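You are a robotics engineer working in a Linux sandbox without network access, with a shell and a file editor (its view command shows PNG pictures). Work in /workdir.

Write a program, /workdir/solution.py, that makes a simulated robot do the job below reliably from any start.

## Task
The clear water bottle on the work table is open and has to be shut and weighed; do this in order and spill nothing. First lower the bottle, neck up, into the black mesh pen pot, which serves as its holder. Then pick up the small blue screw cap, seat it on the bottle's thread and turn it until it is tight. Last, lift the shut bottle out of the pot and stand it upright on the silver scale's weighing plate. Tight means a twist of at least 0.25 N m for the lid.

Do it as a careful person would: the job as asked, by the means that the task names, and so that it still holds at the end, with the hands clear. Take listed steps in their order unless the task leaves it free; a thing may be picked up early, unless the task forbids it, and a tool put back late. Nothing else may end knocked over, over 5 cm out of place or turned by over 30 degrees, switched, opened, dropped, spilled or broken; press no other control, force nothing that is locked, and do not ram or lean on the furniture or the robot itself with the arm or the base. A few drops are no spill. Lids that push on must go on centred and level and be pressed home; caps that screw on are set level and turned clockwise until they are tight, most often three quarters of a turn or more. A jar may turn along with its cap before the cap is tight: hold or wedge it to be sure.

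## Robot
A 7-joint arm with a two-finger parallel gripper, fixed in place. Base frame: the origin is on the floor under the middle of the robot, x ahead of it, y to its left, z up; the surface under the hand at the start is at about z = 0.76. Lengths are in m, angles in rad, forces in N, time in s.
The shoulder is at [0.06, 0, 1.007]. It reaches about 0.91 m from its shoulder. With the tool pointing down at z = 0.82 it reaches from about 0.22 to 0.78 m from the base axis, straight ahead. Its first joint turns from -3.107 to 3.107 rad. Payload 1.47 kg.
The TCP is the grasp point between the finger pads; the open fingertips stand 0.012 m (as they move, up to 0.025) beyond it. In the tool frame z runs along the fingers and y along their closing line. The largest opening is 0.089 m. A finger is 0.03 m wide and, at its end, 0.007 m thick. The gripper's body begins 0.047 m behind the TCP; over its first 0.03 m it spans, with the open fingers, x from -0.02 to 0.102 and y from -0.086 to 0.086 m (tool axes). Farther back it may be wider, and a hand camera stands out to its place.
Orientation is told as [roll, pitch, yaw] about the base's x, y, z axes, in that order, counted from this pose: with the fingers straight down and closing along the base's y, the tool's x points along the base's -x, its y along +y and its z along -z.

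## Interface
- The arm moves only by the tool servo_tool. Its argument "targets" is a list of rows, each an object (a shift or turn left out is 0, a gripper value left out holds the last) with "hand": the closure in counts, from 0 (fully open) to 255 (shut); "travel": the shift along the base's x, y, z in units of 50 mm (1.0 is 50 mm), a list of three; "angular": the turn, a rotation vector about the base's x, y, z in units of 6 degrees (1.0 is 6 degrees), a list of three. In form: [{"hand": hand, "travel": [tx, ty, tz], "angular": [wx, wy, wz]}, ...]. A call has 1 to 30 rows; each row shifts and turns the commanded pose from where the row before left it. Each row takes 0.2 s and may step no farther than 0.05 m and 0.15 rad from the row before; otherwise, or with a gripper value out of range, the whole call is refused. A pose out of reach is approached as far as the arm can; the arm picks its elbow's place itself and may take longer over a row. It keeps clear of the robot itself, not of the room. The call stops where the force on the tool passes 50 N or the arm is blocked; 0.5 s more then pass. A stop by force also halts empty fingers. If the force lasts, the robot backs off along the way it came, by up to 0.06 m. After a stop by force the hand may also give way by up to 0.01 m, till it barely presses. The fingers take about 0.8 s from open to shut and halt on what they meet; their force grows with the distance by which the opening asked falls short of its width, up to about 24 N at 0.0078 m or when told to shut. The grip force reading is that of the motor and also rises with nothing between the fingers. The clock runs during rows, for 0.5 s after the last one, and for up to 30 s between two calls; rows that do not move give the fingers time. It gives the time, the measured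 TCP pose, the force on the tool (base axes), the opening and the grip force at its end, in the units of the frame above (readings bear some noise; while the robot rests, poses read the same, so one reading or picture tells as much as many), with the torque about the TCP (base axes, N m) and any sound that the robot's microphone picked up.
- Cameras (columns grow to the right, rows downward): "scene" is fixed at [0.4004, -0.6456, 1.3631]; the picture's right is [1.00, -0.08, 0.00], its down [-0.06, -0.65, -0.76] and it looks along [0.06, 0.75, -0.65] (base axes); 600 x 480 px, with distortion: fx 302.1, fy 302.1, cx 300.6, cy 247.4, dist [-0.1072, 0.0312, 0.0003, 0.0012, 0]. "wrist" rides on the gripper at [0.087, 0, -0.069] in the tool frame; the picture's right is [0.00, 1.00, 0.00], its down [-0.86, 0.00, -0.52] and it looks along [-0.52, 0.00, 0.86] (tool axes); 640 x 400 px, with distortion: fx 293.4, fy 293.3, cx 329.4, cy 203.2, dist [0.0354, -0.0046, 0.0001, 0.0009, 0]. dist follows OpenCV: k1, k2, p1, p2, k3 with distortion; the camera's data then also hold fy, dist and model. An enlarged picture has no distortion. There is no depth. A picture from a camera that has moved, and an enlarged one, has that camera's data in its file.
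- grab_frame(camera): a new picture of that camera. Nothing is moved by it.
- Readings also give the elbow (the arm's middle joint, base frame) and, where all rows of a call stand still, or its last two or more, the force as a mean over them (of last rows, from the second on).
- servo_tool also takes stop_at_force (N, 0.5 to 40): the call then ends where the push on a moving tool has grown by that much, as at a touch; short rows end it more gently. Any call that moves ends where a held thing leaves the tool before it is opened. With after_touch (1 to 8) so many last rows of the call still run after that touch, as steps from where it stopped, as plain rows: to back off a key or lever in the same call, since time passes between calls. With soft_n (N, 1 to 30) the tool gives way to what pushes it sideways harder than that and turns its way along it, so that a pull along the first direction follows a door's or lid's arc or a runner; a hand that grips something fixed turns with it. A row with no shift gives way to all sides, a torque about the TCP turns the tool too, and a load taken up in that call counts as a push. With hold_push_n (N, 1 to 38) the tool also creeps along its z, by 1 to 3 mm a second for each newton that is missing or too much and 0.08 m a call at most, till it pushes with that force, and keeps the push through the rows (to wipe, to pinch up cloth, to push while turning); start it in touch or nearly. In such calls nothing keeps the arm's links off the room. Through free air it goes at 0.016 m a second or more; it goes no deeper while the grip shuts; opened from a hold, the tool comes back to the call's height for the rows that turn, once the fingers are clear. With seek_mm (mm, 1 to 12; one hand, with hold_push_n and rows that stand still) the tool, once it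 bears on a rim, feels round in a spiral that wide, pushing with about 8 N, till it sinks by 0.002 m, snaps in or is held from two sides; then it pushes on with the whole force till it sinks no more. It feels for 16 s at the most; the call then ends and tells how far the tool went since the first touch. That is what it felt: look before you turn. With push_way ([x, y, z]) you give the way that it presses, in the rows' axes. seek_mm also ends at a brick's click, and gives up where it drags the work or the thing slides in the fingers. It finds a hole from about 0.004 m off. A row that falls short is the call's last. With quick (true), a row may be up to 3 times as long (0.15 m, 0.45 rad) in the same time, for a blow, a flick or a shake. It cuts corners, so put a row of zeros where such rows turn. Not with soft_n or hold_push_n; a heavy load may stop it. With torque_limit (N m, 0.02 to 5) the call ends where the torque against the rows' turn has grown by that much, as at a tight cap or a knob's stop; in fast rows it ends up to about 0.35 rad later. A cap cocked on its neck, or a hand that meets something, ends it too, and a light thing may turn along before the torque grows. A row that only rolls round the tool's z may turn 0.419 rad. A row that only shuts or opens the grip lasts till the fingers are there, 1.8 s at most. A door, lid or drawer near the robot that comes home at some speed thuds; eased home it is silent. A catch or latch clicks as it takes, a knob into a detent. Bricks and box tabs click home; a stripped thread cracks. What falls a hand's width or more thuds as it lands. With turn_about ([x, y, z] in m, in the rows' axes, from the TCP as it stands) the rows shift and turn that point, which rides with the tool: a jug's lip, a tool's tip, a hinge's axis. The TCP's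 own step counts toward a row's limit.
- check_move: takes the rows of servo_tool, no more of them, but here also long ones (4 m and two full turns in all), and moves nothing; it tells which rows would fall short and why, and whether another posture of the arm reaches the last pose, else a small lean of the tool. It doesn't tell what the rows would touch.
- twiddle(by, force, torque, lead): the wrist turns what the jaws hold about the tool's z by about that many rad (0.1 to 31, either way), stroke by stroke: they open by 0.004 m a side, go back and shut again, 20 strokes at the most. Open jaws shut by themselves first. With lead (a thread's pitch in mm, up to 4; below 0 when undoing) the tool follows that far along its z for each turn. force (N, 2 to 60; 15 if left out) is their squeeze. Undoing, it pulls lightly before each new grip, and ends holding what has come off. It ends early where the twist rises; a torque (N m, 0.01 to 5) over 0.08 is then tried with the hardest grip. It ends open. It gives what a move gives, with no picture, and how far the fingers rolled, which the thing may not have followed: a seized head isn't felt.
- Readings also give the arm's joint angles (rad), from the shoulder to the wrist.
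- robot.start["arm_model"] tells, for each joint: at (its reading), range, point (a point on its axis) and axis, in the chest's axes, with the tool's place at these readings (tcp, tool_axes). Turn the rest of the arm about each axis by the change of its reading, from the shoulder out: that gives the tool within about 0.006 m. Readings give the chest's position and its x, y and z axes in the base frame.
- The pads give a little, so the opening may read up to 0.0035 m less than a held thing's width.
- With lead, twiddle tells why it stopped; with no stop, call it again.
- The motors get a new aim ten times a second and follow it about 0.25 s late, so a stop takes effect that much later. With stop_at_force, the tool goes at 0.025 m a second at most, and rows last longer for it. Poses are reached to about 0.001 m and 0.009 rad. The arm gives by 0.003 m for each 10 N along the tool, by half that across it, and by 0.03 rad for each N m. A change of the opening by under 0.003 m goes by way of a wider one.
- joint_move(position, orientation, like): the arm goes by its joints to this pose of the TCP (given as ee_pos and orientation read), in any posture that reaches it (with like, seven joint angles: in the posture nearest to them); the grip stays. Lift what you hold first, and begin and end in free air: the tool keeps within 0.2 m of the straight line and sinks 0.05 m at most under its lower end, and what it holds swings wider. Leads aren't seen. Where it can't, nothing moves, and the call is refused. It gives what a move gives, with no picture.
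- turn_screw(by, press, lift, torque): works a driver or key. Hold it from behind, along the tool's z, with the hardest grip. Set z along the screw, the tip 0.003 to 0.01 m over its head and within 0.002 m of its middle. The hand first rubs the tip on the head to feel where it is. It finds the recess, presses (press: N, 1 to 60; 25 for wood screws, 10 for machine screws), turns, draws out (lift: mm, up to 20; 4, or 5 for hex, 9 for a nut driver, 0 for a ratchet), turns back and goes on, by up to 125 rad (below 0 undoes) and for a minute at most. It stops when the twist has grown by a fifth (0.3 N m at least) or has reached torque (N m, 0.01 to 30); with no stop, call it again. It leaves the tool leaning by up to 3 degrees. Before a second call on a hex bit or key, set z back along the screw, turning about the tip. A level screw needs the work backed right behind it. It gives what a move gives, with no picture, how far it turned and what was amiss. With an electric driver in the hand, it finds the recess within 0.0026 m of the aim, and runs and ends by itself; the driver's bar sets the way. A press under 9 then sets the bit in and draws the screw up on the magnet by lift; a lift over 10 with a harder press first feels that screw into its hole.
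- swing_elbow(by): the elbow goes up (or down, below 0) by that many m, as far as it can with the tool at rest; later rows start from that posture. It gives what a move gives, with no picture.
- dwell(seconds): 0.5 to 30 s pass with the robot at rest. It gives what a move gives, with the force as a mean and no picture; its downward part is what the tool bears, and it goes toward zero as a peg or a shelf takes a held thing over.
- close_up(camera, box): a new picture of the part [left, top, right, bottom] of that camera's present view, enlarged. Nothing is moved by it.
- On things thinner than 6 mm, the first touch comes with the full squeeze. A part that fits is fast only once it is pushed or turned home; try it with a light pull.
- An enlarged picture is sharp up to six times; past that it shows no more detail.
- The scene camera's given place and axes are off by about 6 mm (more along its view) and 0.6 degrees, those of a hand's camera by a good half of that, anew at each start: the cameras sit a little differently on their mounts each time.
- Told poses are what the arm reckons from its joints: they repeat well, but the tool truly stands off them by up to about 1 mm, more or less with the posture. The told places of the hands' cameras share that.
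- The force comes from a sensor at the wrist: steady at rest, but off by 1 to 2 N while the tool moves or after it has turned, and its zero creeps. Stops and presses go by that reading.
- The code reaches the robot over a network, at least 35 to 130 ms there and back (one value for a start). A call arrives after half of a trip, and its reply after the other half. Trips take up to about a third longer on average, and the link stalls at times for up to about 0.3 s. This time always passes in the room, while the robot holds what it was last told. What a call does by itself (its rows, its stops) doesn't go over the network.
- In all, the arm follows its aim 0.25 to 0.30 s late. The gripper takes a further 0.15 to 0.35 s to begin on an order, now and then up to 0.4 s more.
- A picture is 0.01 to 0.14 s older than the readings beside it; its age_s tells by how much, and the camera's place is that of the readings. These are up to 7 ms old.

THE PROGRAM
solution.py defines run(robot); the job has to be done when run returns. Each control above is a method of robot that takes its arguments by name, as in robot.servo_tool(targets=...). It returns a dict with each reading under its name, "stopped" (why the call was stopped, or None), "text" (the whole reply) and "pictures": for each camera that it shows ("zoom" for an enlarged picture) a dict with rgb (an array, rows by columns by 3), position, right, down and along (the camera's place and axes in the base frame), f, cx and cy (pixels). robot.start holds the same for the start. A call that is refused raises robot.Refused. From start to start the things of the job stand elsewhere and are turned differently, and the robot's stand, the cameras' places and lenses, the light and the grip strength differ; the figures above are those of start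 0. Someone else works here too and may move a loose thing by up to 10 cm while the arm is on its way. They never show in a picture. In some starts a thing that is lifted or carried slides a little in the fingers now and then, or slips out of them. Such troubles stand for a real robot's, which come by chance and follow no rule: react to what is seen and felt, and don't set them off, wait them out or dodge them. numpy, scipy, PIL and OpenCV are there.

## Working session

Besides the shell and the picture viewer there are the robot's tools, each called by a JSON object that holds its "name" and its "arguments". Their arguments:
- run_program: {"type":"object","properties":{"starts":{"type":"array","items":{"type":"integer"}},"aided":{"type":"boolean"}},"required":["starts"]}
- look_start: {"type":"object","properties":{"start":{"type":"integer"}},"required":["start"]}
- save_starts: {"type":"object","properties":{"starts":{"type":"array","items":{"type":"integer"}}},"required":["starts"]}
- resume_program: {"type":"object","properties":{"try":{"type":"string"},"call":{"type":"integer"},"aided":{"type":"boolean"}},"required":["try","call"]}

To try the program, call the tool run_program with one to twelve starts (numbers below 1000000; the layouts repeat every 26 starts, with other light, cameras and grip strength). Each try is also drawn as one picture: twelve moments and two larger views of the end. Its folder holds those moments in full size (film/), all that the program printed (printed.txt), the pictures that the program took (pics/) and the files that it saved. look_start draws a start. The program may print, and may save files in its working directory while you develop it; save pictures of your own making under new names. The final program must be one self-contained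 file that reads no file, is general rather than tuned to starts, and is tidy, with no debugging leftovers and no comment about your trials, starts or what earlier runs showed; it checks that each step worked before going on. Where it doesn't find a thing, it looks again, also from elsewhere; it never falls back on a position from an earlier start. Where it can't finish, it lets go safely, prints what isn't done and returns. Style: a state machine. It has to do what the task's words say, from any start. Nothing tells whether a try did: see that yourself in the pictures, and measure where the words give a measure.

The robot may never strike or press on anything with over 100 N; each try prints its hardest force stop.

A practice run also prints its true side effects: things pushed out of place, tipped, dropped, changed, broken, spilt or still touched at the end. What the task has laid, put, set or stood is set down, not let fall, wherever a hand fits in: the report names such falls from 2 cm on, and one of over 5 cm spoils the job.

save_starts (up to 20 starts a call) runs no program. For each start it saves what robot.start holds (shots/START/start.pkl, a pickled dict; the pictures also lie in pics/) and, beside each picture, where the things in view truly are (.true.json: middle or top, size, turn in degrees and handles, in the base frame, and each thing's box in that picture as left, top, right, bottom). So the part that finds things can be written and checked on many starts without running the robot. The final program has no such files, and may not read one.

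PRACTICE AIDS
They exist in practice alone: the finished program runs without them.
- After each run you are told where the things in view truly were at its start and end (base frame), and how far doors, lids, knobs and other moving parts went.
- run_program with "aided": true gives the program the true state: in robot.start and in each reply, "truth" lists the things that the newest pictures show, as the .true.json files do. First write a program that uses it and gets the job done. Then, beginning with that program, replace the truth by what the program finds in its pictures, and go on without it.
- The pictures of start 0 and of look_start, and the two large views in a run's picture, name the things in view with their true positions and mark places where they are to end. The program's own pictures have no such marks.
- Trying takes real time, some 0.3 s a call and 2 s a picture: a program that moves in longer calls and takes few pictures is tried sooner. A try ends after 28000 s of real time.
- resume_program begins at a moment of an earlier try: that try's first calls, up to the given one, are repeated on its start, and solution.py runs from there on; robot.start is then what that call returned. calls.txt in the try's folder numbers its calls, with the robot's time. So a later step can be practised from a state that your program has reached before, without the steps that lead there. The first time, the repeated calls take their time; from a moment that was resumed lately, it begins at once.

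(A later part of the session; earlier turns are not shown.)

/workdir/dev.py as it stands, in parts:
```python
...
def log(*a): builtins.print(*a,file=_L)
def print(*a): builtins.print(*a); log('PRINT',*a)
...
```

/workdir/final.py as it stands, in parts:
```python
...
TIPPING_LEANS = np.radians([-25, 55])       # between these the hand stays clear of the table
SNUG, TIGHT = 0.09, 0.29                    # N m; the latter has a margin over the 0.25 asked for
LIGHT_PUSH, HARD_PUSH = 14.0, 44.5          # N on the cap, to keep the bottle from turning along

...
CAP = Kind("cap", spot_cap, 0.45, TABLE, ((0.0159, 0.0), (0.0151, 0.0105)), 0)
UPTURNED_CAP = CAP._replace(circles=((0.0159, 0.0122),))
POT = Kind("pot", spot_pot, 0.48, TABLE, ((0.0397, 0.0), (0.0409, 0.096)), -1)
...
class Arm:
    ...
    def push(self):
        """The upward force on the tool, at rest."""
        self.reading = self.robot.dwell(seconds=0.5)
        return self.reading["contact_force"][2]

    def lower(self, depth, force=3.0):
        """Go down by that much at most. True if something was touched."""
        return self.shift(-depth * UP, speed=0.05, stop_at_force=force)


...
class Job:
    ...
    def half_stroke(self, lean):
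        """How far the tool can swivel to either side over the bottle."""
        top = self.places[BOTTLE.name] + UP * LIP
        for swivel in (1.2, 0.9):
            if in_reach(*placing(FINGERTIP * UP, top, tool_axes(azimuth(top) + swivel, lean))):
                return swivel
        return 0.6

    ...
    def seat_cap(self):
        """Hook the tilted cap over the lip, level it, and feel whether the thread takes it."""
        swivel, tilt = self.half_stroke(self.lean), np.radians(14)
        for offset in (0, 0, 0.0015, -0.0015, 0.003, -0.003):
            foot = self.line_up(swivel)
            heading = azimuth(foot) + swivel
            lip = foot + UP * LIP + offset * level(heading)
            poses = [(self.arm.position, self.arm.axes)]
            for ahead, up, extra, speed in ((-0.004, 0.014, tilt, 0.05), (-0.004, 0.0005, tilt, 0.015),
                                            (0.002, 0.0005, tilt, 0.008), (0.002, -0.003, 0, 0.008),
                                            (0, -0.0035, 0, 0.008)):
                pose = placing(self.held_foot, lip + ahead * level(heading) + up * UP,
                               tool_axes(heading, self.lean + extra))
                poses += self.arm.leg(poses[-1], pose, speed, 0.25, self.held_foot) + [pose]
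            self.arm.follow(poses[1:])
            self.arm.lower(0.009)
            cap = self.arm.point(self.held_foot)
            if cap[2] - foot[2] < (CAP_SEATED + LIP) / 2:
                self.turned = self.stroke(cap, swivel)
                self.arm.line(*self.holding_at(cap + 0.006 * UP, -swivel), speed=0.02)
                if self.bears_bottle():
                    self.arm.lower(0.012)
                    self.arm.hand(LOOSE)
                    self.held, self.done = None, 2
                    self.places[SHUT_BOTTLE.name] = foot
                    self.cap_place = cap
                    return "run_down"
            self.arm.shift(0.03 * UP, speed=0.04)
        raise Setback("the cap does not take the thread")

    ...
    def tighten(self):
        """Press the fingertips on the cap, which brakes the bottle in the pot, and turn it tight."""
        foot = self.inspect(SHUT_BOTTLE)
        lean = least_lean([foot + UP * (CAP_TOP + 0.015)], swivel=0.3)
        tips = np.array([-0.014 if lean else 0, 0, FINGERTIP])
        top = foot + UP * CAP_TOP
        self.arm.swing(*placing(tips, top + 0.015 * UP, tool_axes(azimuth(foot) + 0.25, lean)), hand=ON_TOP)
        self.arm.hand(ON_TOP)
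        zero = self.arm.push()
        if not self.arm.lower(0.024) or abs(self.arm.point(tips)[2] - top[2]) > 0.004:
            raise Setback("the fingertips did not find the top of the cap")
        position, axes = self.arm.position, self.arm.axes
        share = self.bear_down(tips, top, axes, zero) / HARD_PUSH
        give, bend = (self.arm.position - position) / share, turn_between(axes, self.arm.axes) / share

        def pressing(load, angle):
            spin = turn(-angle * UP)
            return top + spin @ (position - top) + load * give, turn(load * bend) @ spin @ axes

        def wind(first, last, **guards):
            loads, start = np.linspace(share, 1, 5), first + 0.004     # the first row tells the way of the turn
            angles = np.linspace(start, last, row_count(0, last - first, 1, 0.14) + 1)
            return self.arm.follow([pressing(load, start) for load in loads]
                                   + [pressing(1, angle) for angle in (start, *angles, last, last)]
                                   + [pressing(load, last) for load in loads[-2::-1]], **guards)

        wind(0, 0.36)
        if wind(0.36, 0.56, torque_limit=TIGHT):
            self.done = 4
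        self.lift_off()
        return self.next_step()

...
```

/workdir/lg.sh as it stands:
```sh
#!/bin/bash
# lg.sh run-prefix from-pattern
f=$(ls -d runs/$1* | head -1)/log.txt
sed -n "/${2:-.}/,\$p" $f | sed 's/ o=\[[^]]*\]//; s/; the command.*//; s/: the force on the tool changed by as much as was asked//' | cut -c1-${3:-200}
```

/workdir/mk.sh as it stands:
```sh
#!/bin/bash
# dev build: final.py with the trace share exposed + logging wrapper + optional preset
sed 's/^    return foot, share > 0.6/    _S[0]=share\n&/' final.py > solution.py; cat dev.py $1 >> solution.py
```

```bash
cd /workdir && ./lg.sh 033_start102 . 150 | sed 's/ T=\[[^]]*\]//' | grep -v "spot\|^  [0-9]* servo n[0-9]*  t" | head -70
```

```text
      TRUE bottle [0.192, 0.598, 0.87] y-18.0 t0 ; en pot [0.192, 0.595, 0.809] y-11.0 t0 ; le pan [0.38, 0.412, 0.778] y0.0 tNone ; lid [0.223, 0.43,
STATE move_cap
    trace cap guess [0.224 0.43  0.76 ] -> [0.2226 0.429  0.7604] share 1.00 0.88
    trace cap guess [0.224 0.43  0.76 ] -> [0.2232 0.4289 0.7584] share 1.00 1.00
  7 servo n3 {'stop_at_force': 4.0} t=102 p=[0.2224 0.4289 0.7876] F=[-0.1  0.   0.2] w=0.0536 g=0.1
  8 dwell n0  t=103 p=[0.2224 0.4289 0.7878] F=[0.3 0.  0.1] w=0.0536 g=0.0
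      TRUE lid [0.223, 0.429, 0.767] y117.0 t180
      TRUE lid [0.223, 0.429, 1.017] y117.0 t180
      TRUE lid [0.117, 0.378, 1.016] y-147.0 t180
  12 servo n26 {'stop_at_force': 3.0} t=123 p=[0.1176 0.3785 0.7876] F=[-0.2 -0.2  0.9] w=0.0313 g=28.4 stopped in row 26
      TRUE lid [0.118, 0.379, 0.767] y-148.0 t180
      TRUE lid [0.118, 0.379, 0.766] y-148.0 t180
STATE take_cap
    trace cap guess [0.1184 0.3781 0.76  ] -> [0.1175 0.3757 0.7596] share 1.00 0.68
    trace cap guess [0.1184 0.3781 0.76  ] -> [0.1179 0.3779 0.759 ] share 1.00 1.00
STATE turn_cap_over
    trace cap guess [0.1179 0.3779 0.76  ] -> [0.1182 0.3768 0.7605] share 1.00 0.80
    trace cap guess [0.1179 0.3779 0.76  ] -> [0.118  0.3778 0.7589] share 1.00 1.00
  26 servo n3 {'stop_at_force': 4.0} t=139 p=[0.1165 0.3853 0.7895] F=[-0.4  0.1  0.2] w=0.0539 g=0.1
      TRUE lid [0.117, 0.379, 0.767] y-148.0 t180
      TRUE lid [0.117, 0.379, 0.79] y-148.0 t180
      TRUE lid [0.117, 0.378, 0.791] y-169.0 t100
  30 servo n4 {'stop_at_force': 3.0} t=148 p=[0.1193 0.3561 0.787 ] F=[-0.1  0.   0.6] w=0.0316 g=27.5 stopped in row 3
      TRUE lid [0.117, 0.378, 0.777] y-169.0 t100
      TRUE lid [0.117, 0.374, 0.776] y-174.0 t90
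  34 servo n2 {'stop_at_force': 4.0} t=156 p=[0.1153 0.3889 0.794 ] F=[0.2 0.1 0. ] w=0.0437 g=0.2
      TRUE lid [0.117, 0.374, 0.789] y-174.0 t90
      TRUE lid [0.117, 0.378, 0.786] y160.0 t10
  38 servo n4 {'stop_at_force': 3.0} t=164 p=[0.1185 0.3621 0.7866] F=[0.1 0.  0.6] w=0.0316 g=28.0 stopped in row 4
      TRUE lid [0.117, 0.378, 0.769] y160.0 t10
      TRUE lid [0.117, 0.378, 0.766] y159.0 t0
STATE take_cap
    trace cap guess [0.116  0.3778 0.76  ] -> [0.1168 0.3771 0.7596] share 1.00 0.95
    trace cap guess [0.1168 0.3771 0.76  ] -> [0.1172 0.377  0.7596] share 1.00 0.98
  51 servo n3 {'stop_at_force': 4.0} t=180 p=[0.1164 0.3768 0.7872] F=[ 0.5 -0.2  0.1] w=0.0536 g=0.1
  52 dwell n0  t=182 p=[0.1164 0.3769 0.7874] F=[ 0.4 -0.3  0.2] w=0.0536 g=0.1
      TRUE lid [0.117, 0.378, 0.767] y159.0 t0
    trace cap guess [0.1172 0.377  0.7599] -> [0.1171 0.3773 0.7595] share 1.00 0.85
    held cap seen [ 0.6275  0.57   27.7986] believed [ 0.315   0.734  27.4005]
      TRUE lid [0.116, 0.378, 0.796] y159.0 t0
      TRUE lid [0.117, 0.377, 1.029] y159.0 t0
  58 servo n28 {'stop_at_force': 3.0} t=199 p=[0.1159 0.377  0.7875] F=[-0.1  0.3  0.8] w=0.0313 g=27.9 stopped in row 28
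      TRUE lid [0.116, 0.378, 0.767] y159.0 t0
      TRUE lid [0.116, 0.378, 0.766] y159.0 t0
PRINT Not done: the cap is not on its thread; the cap is not run down; the cap is not tight; the bottle is not on the scale.
```

```bash
cd /workdir && sed -i 's/circles=((0.0159, 0.0122),)/circles=((0.0157, 0.0112),)/' final.py; ./lg.sh 030_start95 'STATE take_cap' 150 | sed 's/ T=\[[^]]*\]//' | grep -v spot | sed -n '10,44p'; echo; ./lg.sh 030_start101 'STATE tighten' 200 | grep -v spot | head -48
```

```text
  55 servo n1  t=66 p=[ 0.256  -0.102   0.7873] F=[0.  0.  0.2] w=0.0315 g=27.6
      TRUE lid [0.255, -0.101, 0.767] y-90.0 t0
    trace cap guess [ 0.2563 -0.1019  0.76  ] -> [ 0.2556 -0.1028  0.7598] share 0.68
    held cap seen [-0.0357  0.8458 27.533 ] believed [ 0.1775 -0.2586 27.3004]
  58 servo n4  t=68 p=[ 0.2562 -0.1024  0.817 ] F=[-0.4  0.2 -0.1] w=0.0315 g=27.2
      TRUE lid [0.255, -0.102, 0.797] y-90.0 t0
  59 servo n12  t=71 p=[ 0.256  -0.1022  1.0502] F=[ 0.3 -0.2 -0.2] w=0.0315 g=27.8
      TRUE lid [0.255, -0.102, 1.03] y-90.0 t0
STATE seat_cap
  60 servo n12  t=74 p=[ 0.4912 -0.2311  1.0247] F=[ 0.2 -0.2  0.2] w=0.0315 g=27.6
      TRUE lid [0.491, -0.232, 1.007] y-14.0 t0
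      TRUE lid [0.49, -0.232, 1.006] y-14.0 t0
      TRUE lid [0.49, -0.232, 1.007] y-14.0 t0
    trace bottle guess [ 0.5248 -0.196   0.764 ] -> [ 0.5235 -0.1978  0.7638] share 1.00
      TRUE lid [0.49, -0.231, 1.007] y-14.0 t0
    trace cap guess [ 0.4911 -0.2309  0.9974] -> [ 0.4909 -0.2329  1.    ] share 0.85
    held cap seen [-1.4073  0.9823 24.7495] believed [ 0.1775 -0.2586 27.3004]
  65 servo n26  t=80 p=[ 0.5252 -0.1973  1.0012] F=[-0.3  1.   4.9] w=0.0315 g=27.1
      TRUE lid [0.525, -0.198, 0.983] y-14.0 t0
  66 servo n2 {'stop_at_force': 3.0} t=81 p=[ 0.5257 -0.1973  1.0013] F=[-0.1  0.4  0.5] w=0.0315 g=27.3 stopped in row 2
      TRUE lid [0.525, -0.198, 0.984] y-14.0 t0
  67 servo n4  t=82 p=[ 0.5239 -0.1978  1.0318] F=[-0.2  0.7 -0.1] w=0.0315 g=27.4
      TRUE lid [0.523, -0.198, 1.014] y-14.0 t0
  68 servo n2  t=84 p=[ 0.4926 -0.2299  1.0212] F=[-0.4  0.2  0.1] w=0.0312 g=26.1
      TRUE lid [0.492, -0.23, 1.007] y-11.0 t1
    trace bottle guess [ 0.5255 -0.1978  0.764 ] -> [ 0.5236 -0.1982  0.7639] share 1.00
    trace cap guess [ 0.4917 -0.2307  0.9967] -> [ 0.4925 -0.2318  1.0006] share 0.93
    held cap seen [-1.3971  1.2382 20.6038] believed [-1.1941 -0.122  24.5169]
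  73 servo n26  t=90 p=[ 0.5249 -0.1974  0.9939] F=[-0.1  0.6  0.1] w=0.0312 g=26.0
      TRUE bottle [0.524, -0.197, 0.871] y-55.0 t0 ; lid [0.524, -0.198, 0.98] y-11.0 t1
  74 servo n2 {'stop_at_force': 3.0} t=91 p=[ 0.525  -0.1975  0.9912] F=[-0.1  0.7  0.2] w=0.0312 g=26.7 stopped in row 2
      TRUE bottle [0.524, -0.198, 0.871] y-54.0 t0 ; lid [0.524, -0.198, 0.977] y-11.0 t0
  75 servo n3  t=92 p=[ 0.5259 -0.1981  0.991 ] F=[-1.6  1.4 12. ] w=0.0312 g=26.0
      TRUE bottle [0.524, -0.198, 0.871] y-54.0 t1 ; lid [0.525, -0.199, 0.977] y-11.0 t0
  76 servo n2  t=93 p=[ 0.5261 -0.1986  0.9911] F=[-2.4  2.  13.4] w=0.0312 g=26.3

STATE tighten
  84 servo n8  t=117 p=[ 0.5786 -0.1195  1.0995] F=[ 0.3 -0.7  0.2] T=[ 0.11  0.05 -0.01] w=0.0888 g=0.1
    trace shut bottle guess [ 0.5784 -0.1156  0.764 ] -> [ 0.5799 -0.117   0.7641] share 1.00
  87 servo n3  t=119 p=[ 0.5799 -0.1173  1.0202] F=[ 0.2 -0.6  0.2] T=[ 0.1   0.03 -0.01] w=0.0233 g=0.0
  88 servo n1  t=120 p=[ 0.58   -0.1173  1.0205] F=[ 0.2 -0.6  0. ] T=[ 0.1   0.03 -0.01] w=0.0233 g=0.0
  89 dwell n0  t=121 p=[ 0.58   -0.1173  1.0204] F=[ 0.2 -0.4  0.1] T=[ 0.07  0.03 -0.01] w=0.0233 g=0.1
  90 servo n3 {'stop_at_force': 3.0} t=123 p=[ 0.5807 -0.1178  1.0058] F=[-0.2  0.2  1.1] T=[-0.03  0.    0.  ] w=0.0233 g=0.2 stopped in row 3
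  91 servo n3  t=124 p=[ 0.5805 -0.1168  1.0051] F=[-0.7 -0.2 11.8] T=[0.03 0.05 0.  ] w=0.0235 g=1.6
      TRUE lid [0.58, -0.117, 0.974] y101.0 t0
  92 servo n3  t=125 p=[ 0.582  -0.1172  1.005 ] F=[-1.7  0.1 22.1] T=[ 0.    0.14 -0.01] w=0.0245 g=2.5
      TRUE bottle [0.58, -0.117, 0.87] y-99.0 t1 ; lid [0.581, -0.117, 0.974] y101.0 t0
  93 servo n2  t=126 p=[ 0.5811 -0.1173  1.0049] F=[-0.5  0.6 25.6] T=[-0.03  0.1  -0.01] w=0.0247 g=2.7
      TRUE bottle [0.58, -0.117, 0.87] y-99.0 t0 ; lid [0.58, -0.118, 0.974] y101.0 t0
  94 servo n2  t=127 p=[ 0.5807 -0.1176  1.0048] F=[ 0.1  0.4 26.7] T=[-0.02  0.08  0.  ] w=0.0252 g=3.3
      TRUE bottle [0.579, -0.117, 0.87] y-99.0 t0 ; lid [0.579, -0.117, 0.974] y101.0 t0
  95 servo n2  t=128 p=[ 0.5799 -0.1171  1.0049] F=[ 1.2 -0.3 25.3] T=[-0.08  0.    0.  ] w=0.0247 g=3.2
  96 dwell n0  t=129 p=[ 0.5799 -0.1171  1.0049] F=[ 1.1 -0.4 25.4] T=[-0.06 -0.03  0.  ] w=0.0247 g=2.5
  97 servo n26  t=135 p=[ 0.5793 -0.1171  1.005 ] F=[ 0.3 -1.  25.7] T=[-0.05  0.04  0.08] w=0.024 g=3.2
      TRUE bottle [0.578, -0.117, 0.87] y-109.0 t0 ; en pot [0.577, -0.12, 0.809] y-12.0 t0 ; lid [0.578, -0.117, 0.974] y80.0 t0
  98 servo n21 {'torque_limit': 0.29} t=141 p=[ 0.5785 -0.1171  1.0047] F=[-0.4 -0.5 25.8] T=[-0.03  0.02  0.02] w=0.0235 g=2.4
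      TRUE bottle [0.577, -0.117, 0.87] y-120.0 t0 ; en pot [0.577, -0.12, 0.809] y-14.0 t0 ; lid [0.577, -0.116, 0.974] y69.0 t0
  99 servo n5  t=143 p=[ 0.5787 -0.117   1.015 ] F=[-0.4 -0.2 -0.1] T=[ 0.03 -0.07  0.01] w=0.0245 g=0.0 stopped in row 5: the held thing left the tool
      TRUE lid [0.577, -0.117, 0.974] y69.0 t0
  100 servo n2  t=144 p=[ 0.5784 -0.1171  1.0168] F=[-0.2 -0.1  0. ] T=[ 0.01 -0.04  0.  ] w=0.0233 g=0.1
  101 servo n2  t=146 p=[ 0.5779 -0.117   1.0299] F=[ 0.   0.1 -0.3] T=[-0.02  0.01 -0.01] w=0.0888 g=0.0
STATE tighten
  102 servo n3  t=147 p=[ 0.5793 -0.1176  1.0997] F=[ 0.3  0.4 -0.5] T=[-0.06  0.04  0.  ] w=0.0888 g=0.1
    trace shut bottle guess [ 0.5759 -0.115   0.764 ] -> [ 0.5776 -0.1165  0.764 ] share 1.00
  105 servo n3  t=149 p=[ 0.5772 -0.117   1.0209] F=[-0.3  0.1  0. ] T=[-0.01 -0.05  0.01] w=0.0233 g=0.1
  106 servo n1  t=150 p=[ 0.5772 -0.1169  1.0209] F=[-0.2  0.1  0.1] T=[-0.01 -0.03  0.  ] w=0.0233 g=0.1
  107 dwell n0  t=151 p=[ 0.5772 -0.1169  1.0209] F=[-0.1  0.2  0.1] T=[-0.03 -0.02  0.  ] w=0.0233 g=0.1
  108 servo n3 {'stop_at_force': 3.0} t=152 p=[ 0.5777 -0.1169  1.0057] F=[-0.3  0.   0.8] T=[0.   0.02 0.  ] w=0.0233 g=0.0 stopped in row 3
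  109 servo n3  t=153 p=[ 0.5782 -0.1166  1.0052] F=[-0.9 -0.3 12. ] T=[0.01 0.07 0.  ] w=0.0235 g=0.3
      TRUE lid [0.578, -0.117, 0.974] y69.0 t0
  110 servo n3  t=155 p=[ 0.5791 -0.1166  1.0048] F=[-1.6 -0.3 22.6] T=[-0.04  0.21 -0.01] w=0.0245 g=2.1
      TRUE bottle [0.578, -0.117, 0.87] y-120.0 t1 ; lid [0.579, -0.117, 0.974] y69.0 t0
  111 servo n2  t=156 p=[ 0.5783 -0.117   1.0048] F=[-0.6 -0.4 25.9] T=[ 0.05  0.12 -0.01] w=0.0247 g=2.8
      TRUE bottle [0.577, -0.117, 0.87] y-120.0 t0 ; lid [0.578, -0.117, 0.974] y69.0 t0
  112 servo n2  t=157 p=[ 0.578  -0.1167  1.0048] F=[ 0.2 -0.5 25.5] T=[-0.01  0.1  -0.01] w=0.0247 g=2.9
      TRUE lid [0.577, -0.117, 0.974] y69.0 t0
  113 dwell n0  t=158 p=[ 0.578  -0.1168  1.0047] F=[ 0.1 -0.3 25.8] T=[-0.01  0.1  -0.01] w=0.0247 g=3.1
  114 servo n26  t=164 p=[ 0.5782 -0.1166  1.0049] F=[-0.3 -0.1 26.1] T=[ 0.05  0.09 -0.03] w=0.0233 g=2.2
      TRUE bottle [0.577, -0.116, 0.87] y-137.0 t0 ; en pot [0.577, -0.12, 0.809] y-15.0 t0 ; lid [0.578, -0.116, 0.974] y49.0 t0
  115 servo n21 {'torque_limit': 0.29} t=166 p=[ 0.5804 -0.1162  1.0055] F=[-1.   0.   3.9] T=[-0.01  0.03  0.02] w=0.0233 g=1.9 stopped in row 10: the torque grew by the amount asked
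      TRUE bottle [0.579, -0.116, 0.871] y-138.0 t1 ; lid [0.58, -0.116, 0.974] y48.0 t1
  116 servo n2  t=168 p=[ 0.5801 -0.116   1.0154] F=[-0.4  0.2  0. ] T=[-0.02 -0.06  0.  ] w=0.0233 g=0.1
      TRUE bottle [0.578, -0.116, 0.87] y-138.0 t0 ; lid [0.578, -0.116, 0.974] y48.0 t0
  117 servo n2  t=169 p=[ 0.5799 -0.116   1.0287] F=[-0.5  0.3 -0.2] T=[-0.04 -0.07  0.  ] w=0.0888 g=0.1
```

```bash
cd /workdir && cat > slides.py <<'E'
import sys,glob,re,numpy as np
from scipy.spatial.transform import Rotation
for R in sorted(sum([glob.glob(f'runs/{p}*') for p in sys.argv[1:]],[])):
    st='';T={};ref=None;out=[];res=[]
    L=open(R+'/log.txt').read().split('\n')
    for i,l in enumerate(L):
        if l.startswith('STATE'): st=l.split()[1]
        m=re.search(r'p=\[([^]]*)\] o=\[([^]]*)\] F=\[([^]]*)\] T=\[([^]]*)\] w=(\S+) g=(\S+)',l)
        if not m: continue
        if 'torque_limit' in l and st=='tighten': res.append(lastT)
        lastT=float(m[4].split()[2])
        k=i+1
        while 'TRUE' in L[k]:
            for n,p,y,ti in re.findall(r'(bottle|en pot|lid|le pan) (\[[^]]*\]) y(\S+) t(\S+)',L[k]): T[n]=(np.array(eval(p)),ti)
            k+=1
        if float(m[6])<20 or float(m[5])<0.02 or st in('run_down','tighten'): ref=None; continue
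        n='lid' if 'cap' in st else 'bottle'
        if n not in T or 'TRUE' not in L[i+1]: continue
        A=Rotation.from_euler('xyz',[float(x) for x in m[2].split()]).as_matrix()@np.diag([-1,1,-1])
        rel=A.T@(T[n][0]-np.array([float(x) for x in m[1].split()]))*1000
        if ref is not None and np.abs(rel-ref).max()>2.2: out.append(f'{st}:{l.split()[0]} {n} {np.round(rel-ref).astype(int)} t{T[n][1]}')
        ref=rel
    print(R[5:],res,*out[:5],sep=' | ')
E
python slides.py 028 029 030
```

```text
028_start78 | [0.05]
028_start82 | [0.05]
028_start85 | [0.02]
029_start79 | [0.0]
029_start80 | [0.07]
029_start81 | [0.0]
029_start83 | [0.07]
029_start84 | [0.01]
029_start86 | [0.06]
029_start87 | [0.07] | into_pot:39 bottle [-1  1  3] t0
029_start88 | [0.02]
029_start89 | [0.11]
029_start90 | [0.07] | take_bottle:36 bottle [0 0 3] t0 | into_pot:41 bottle [0 1 5] t0
029_start91 | [-0.02]
029_start92 | [0.08] | seat_cap:85 lid [ 0 -1 -3] t0
030_start100 | [0.06]
030_start101 | [0.08, -0.03]
030_start102 | [] | recover:311 bottle [139 -99 148] t0 | recover:414 bottle [ 135 -101  147] t0 | recover:415 bottle [   1    1 -250] t0
030_start103 | [0.01] | seat_cap:81 lid [0 1 3] t1
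030_start79 | [0.09]
030_start93 | [0.09]
030_start94 | [0.08]
030_start95 | [0.07] | seat_cap:68 lid [ 0  0 -4] t1
030_start96 | [0.07]
030_start97 | [-0.02]
030_start98 | [0.07]
030_start99 | []
```

```bash
cd /workdir && python - <<'E'
s=open('final.py').read()
def rep(a,b,cnt=1):
    global s
    assert s.count(a)==cnt,(s.count(a),a)
    s=s.replace(a,b)
rep('''SNUG, TIGHT = 0.09, 0.29                    # N m; the latter has a margin over the 0.25 asked for
''','''SNUG, TIGHT, TWIST_MARGIN = 0.09, 0.25, 0.06       # N m
''')
rep('''        swivel, tilt = self.half_stroke(self.lean), np.radians(14)
''','''        swivel, tilt, unslid = self.half_stroke(self.lean), np.radians(14), self.held_foot
''')
rep('''                    self.held, self.done = None, 2
''','''                    self.held, self.held_foot, self.done = None, unslid, 2
''')
rep('''        zero = self.arm.push()
        if not self.arm.lower(0.024)''','''        zero, no_twist = self.arm.push(), self.arm.twist()
        if not self.arm.lower(0.024)''')
rep('''        wind(0, 0.36)
        if wind(0.36, 0.56, torque_limit=TIGHT):
''','''        wind(0, 0.36)
        self.arm.push()
        left_over = np.clip(self.arm.twist() - no_twist, -0.05, 0.12)
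        if wind(0.36, 0.56, torque_limit=float(TIGHT + TWIST_MARGIN / self.visits["tighten"] - left_over)):
''')
rep('''    def lower(self, depth''','''    def twist(self):
        """The torque about the vertical that opposes a clockwise turn, as last read."""
        return self.reading["torque"][2]

    def lower(self, depth''')
open('final.py','w').write(s)
E
./mk.sh; python -c "import solution"; rm -f log.txt
```

```text
(no output)
```

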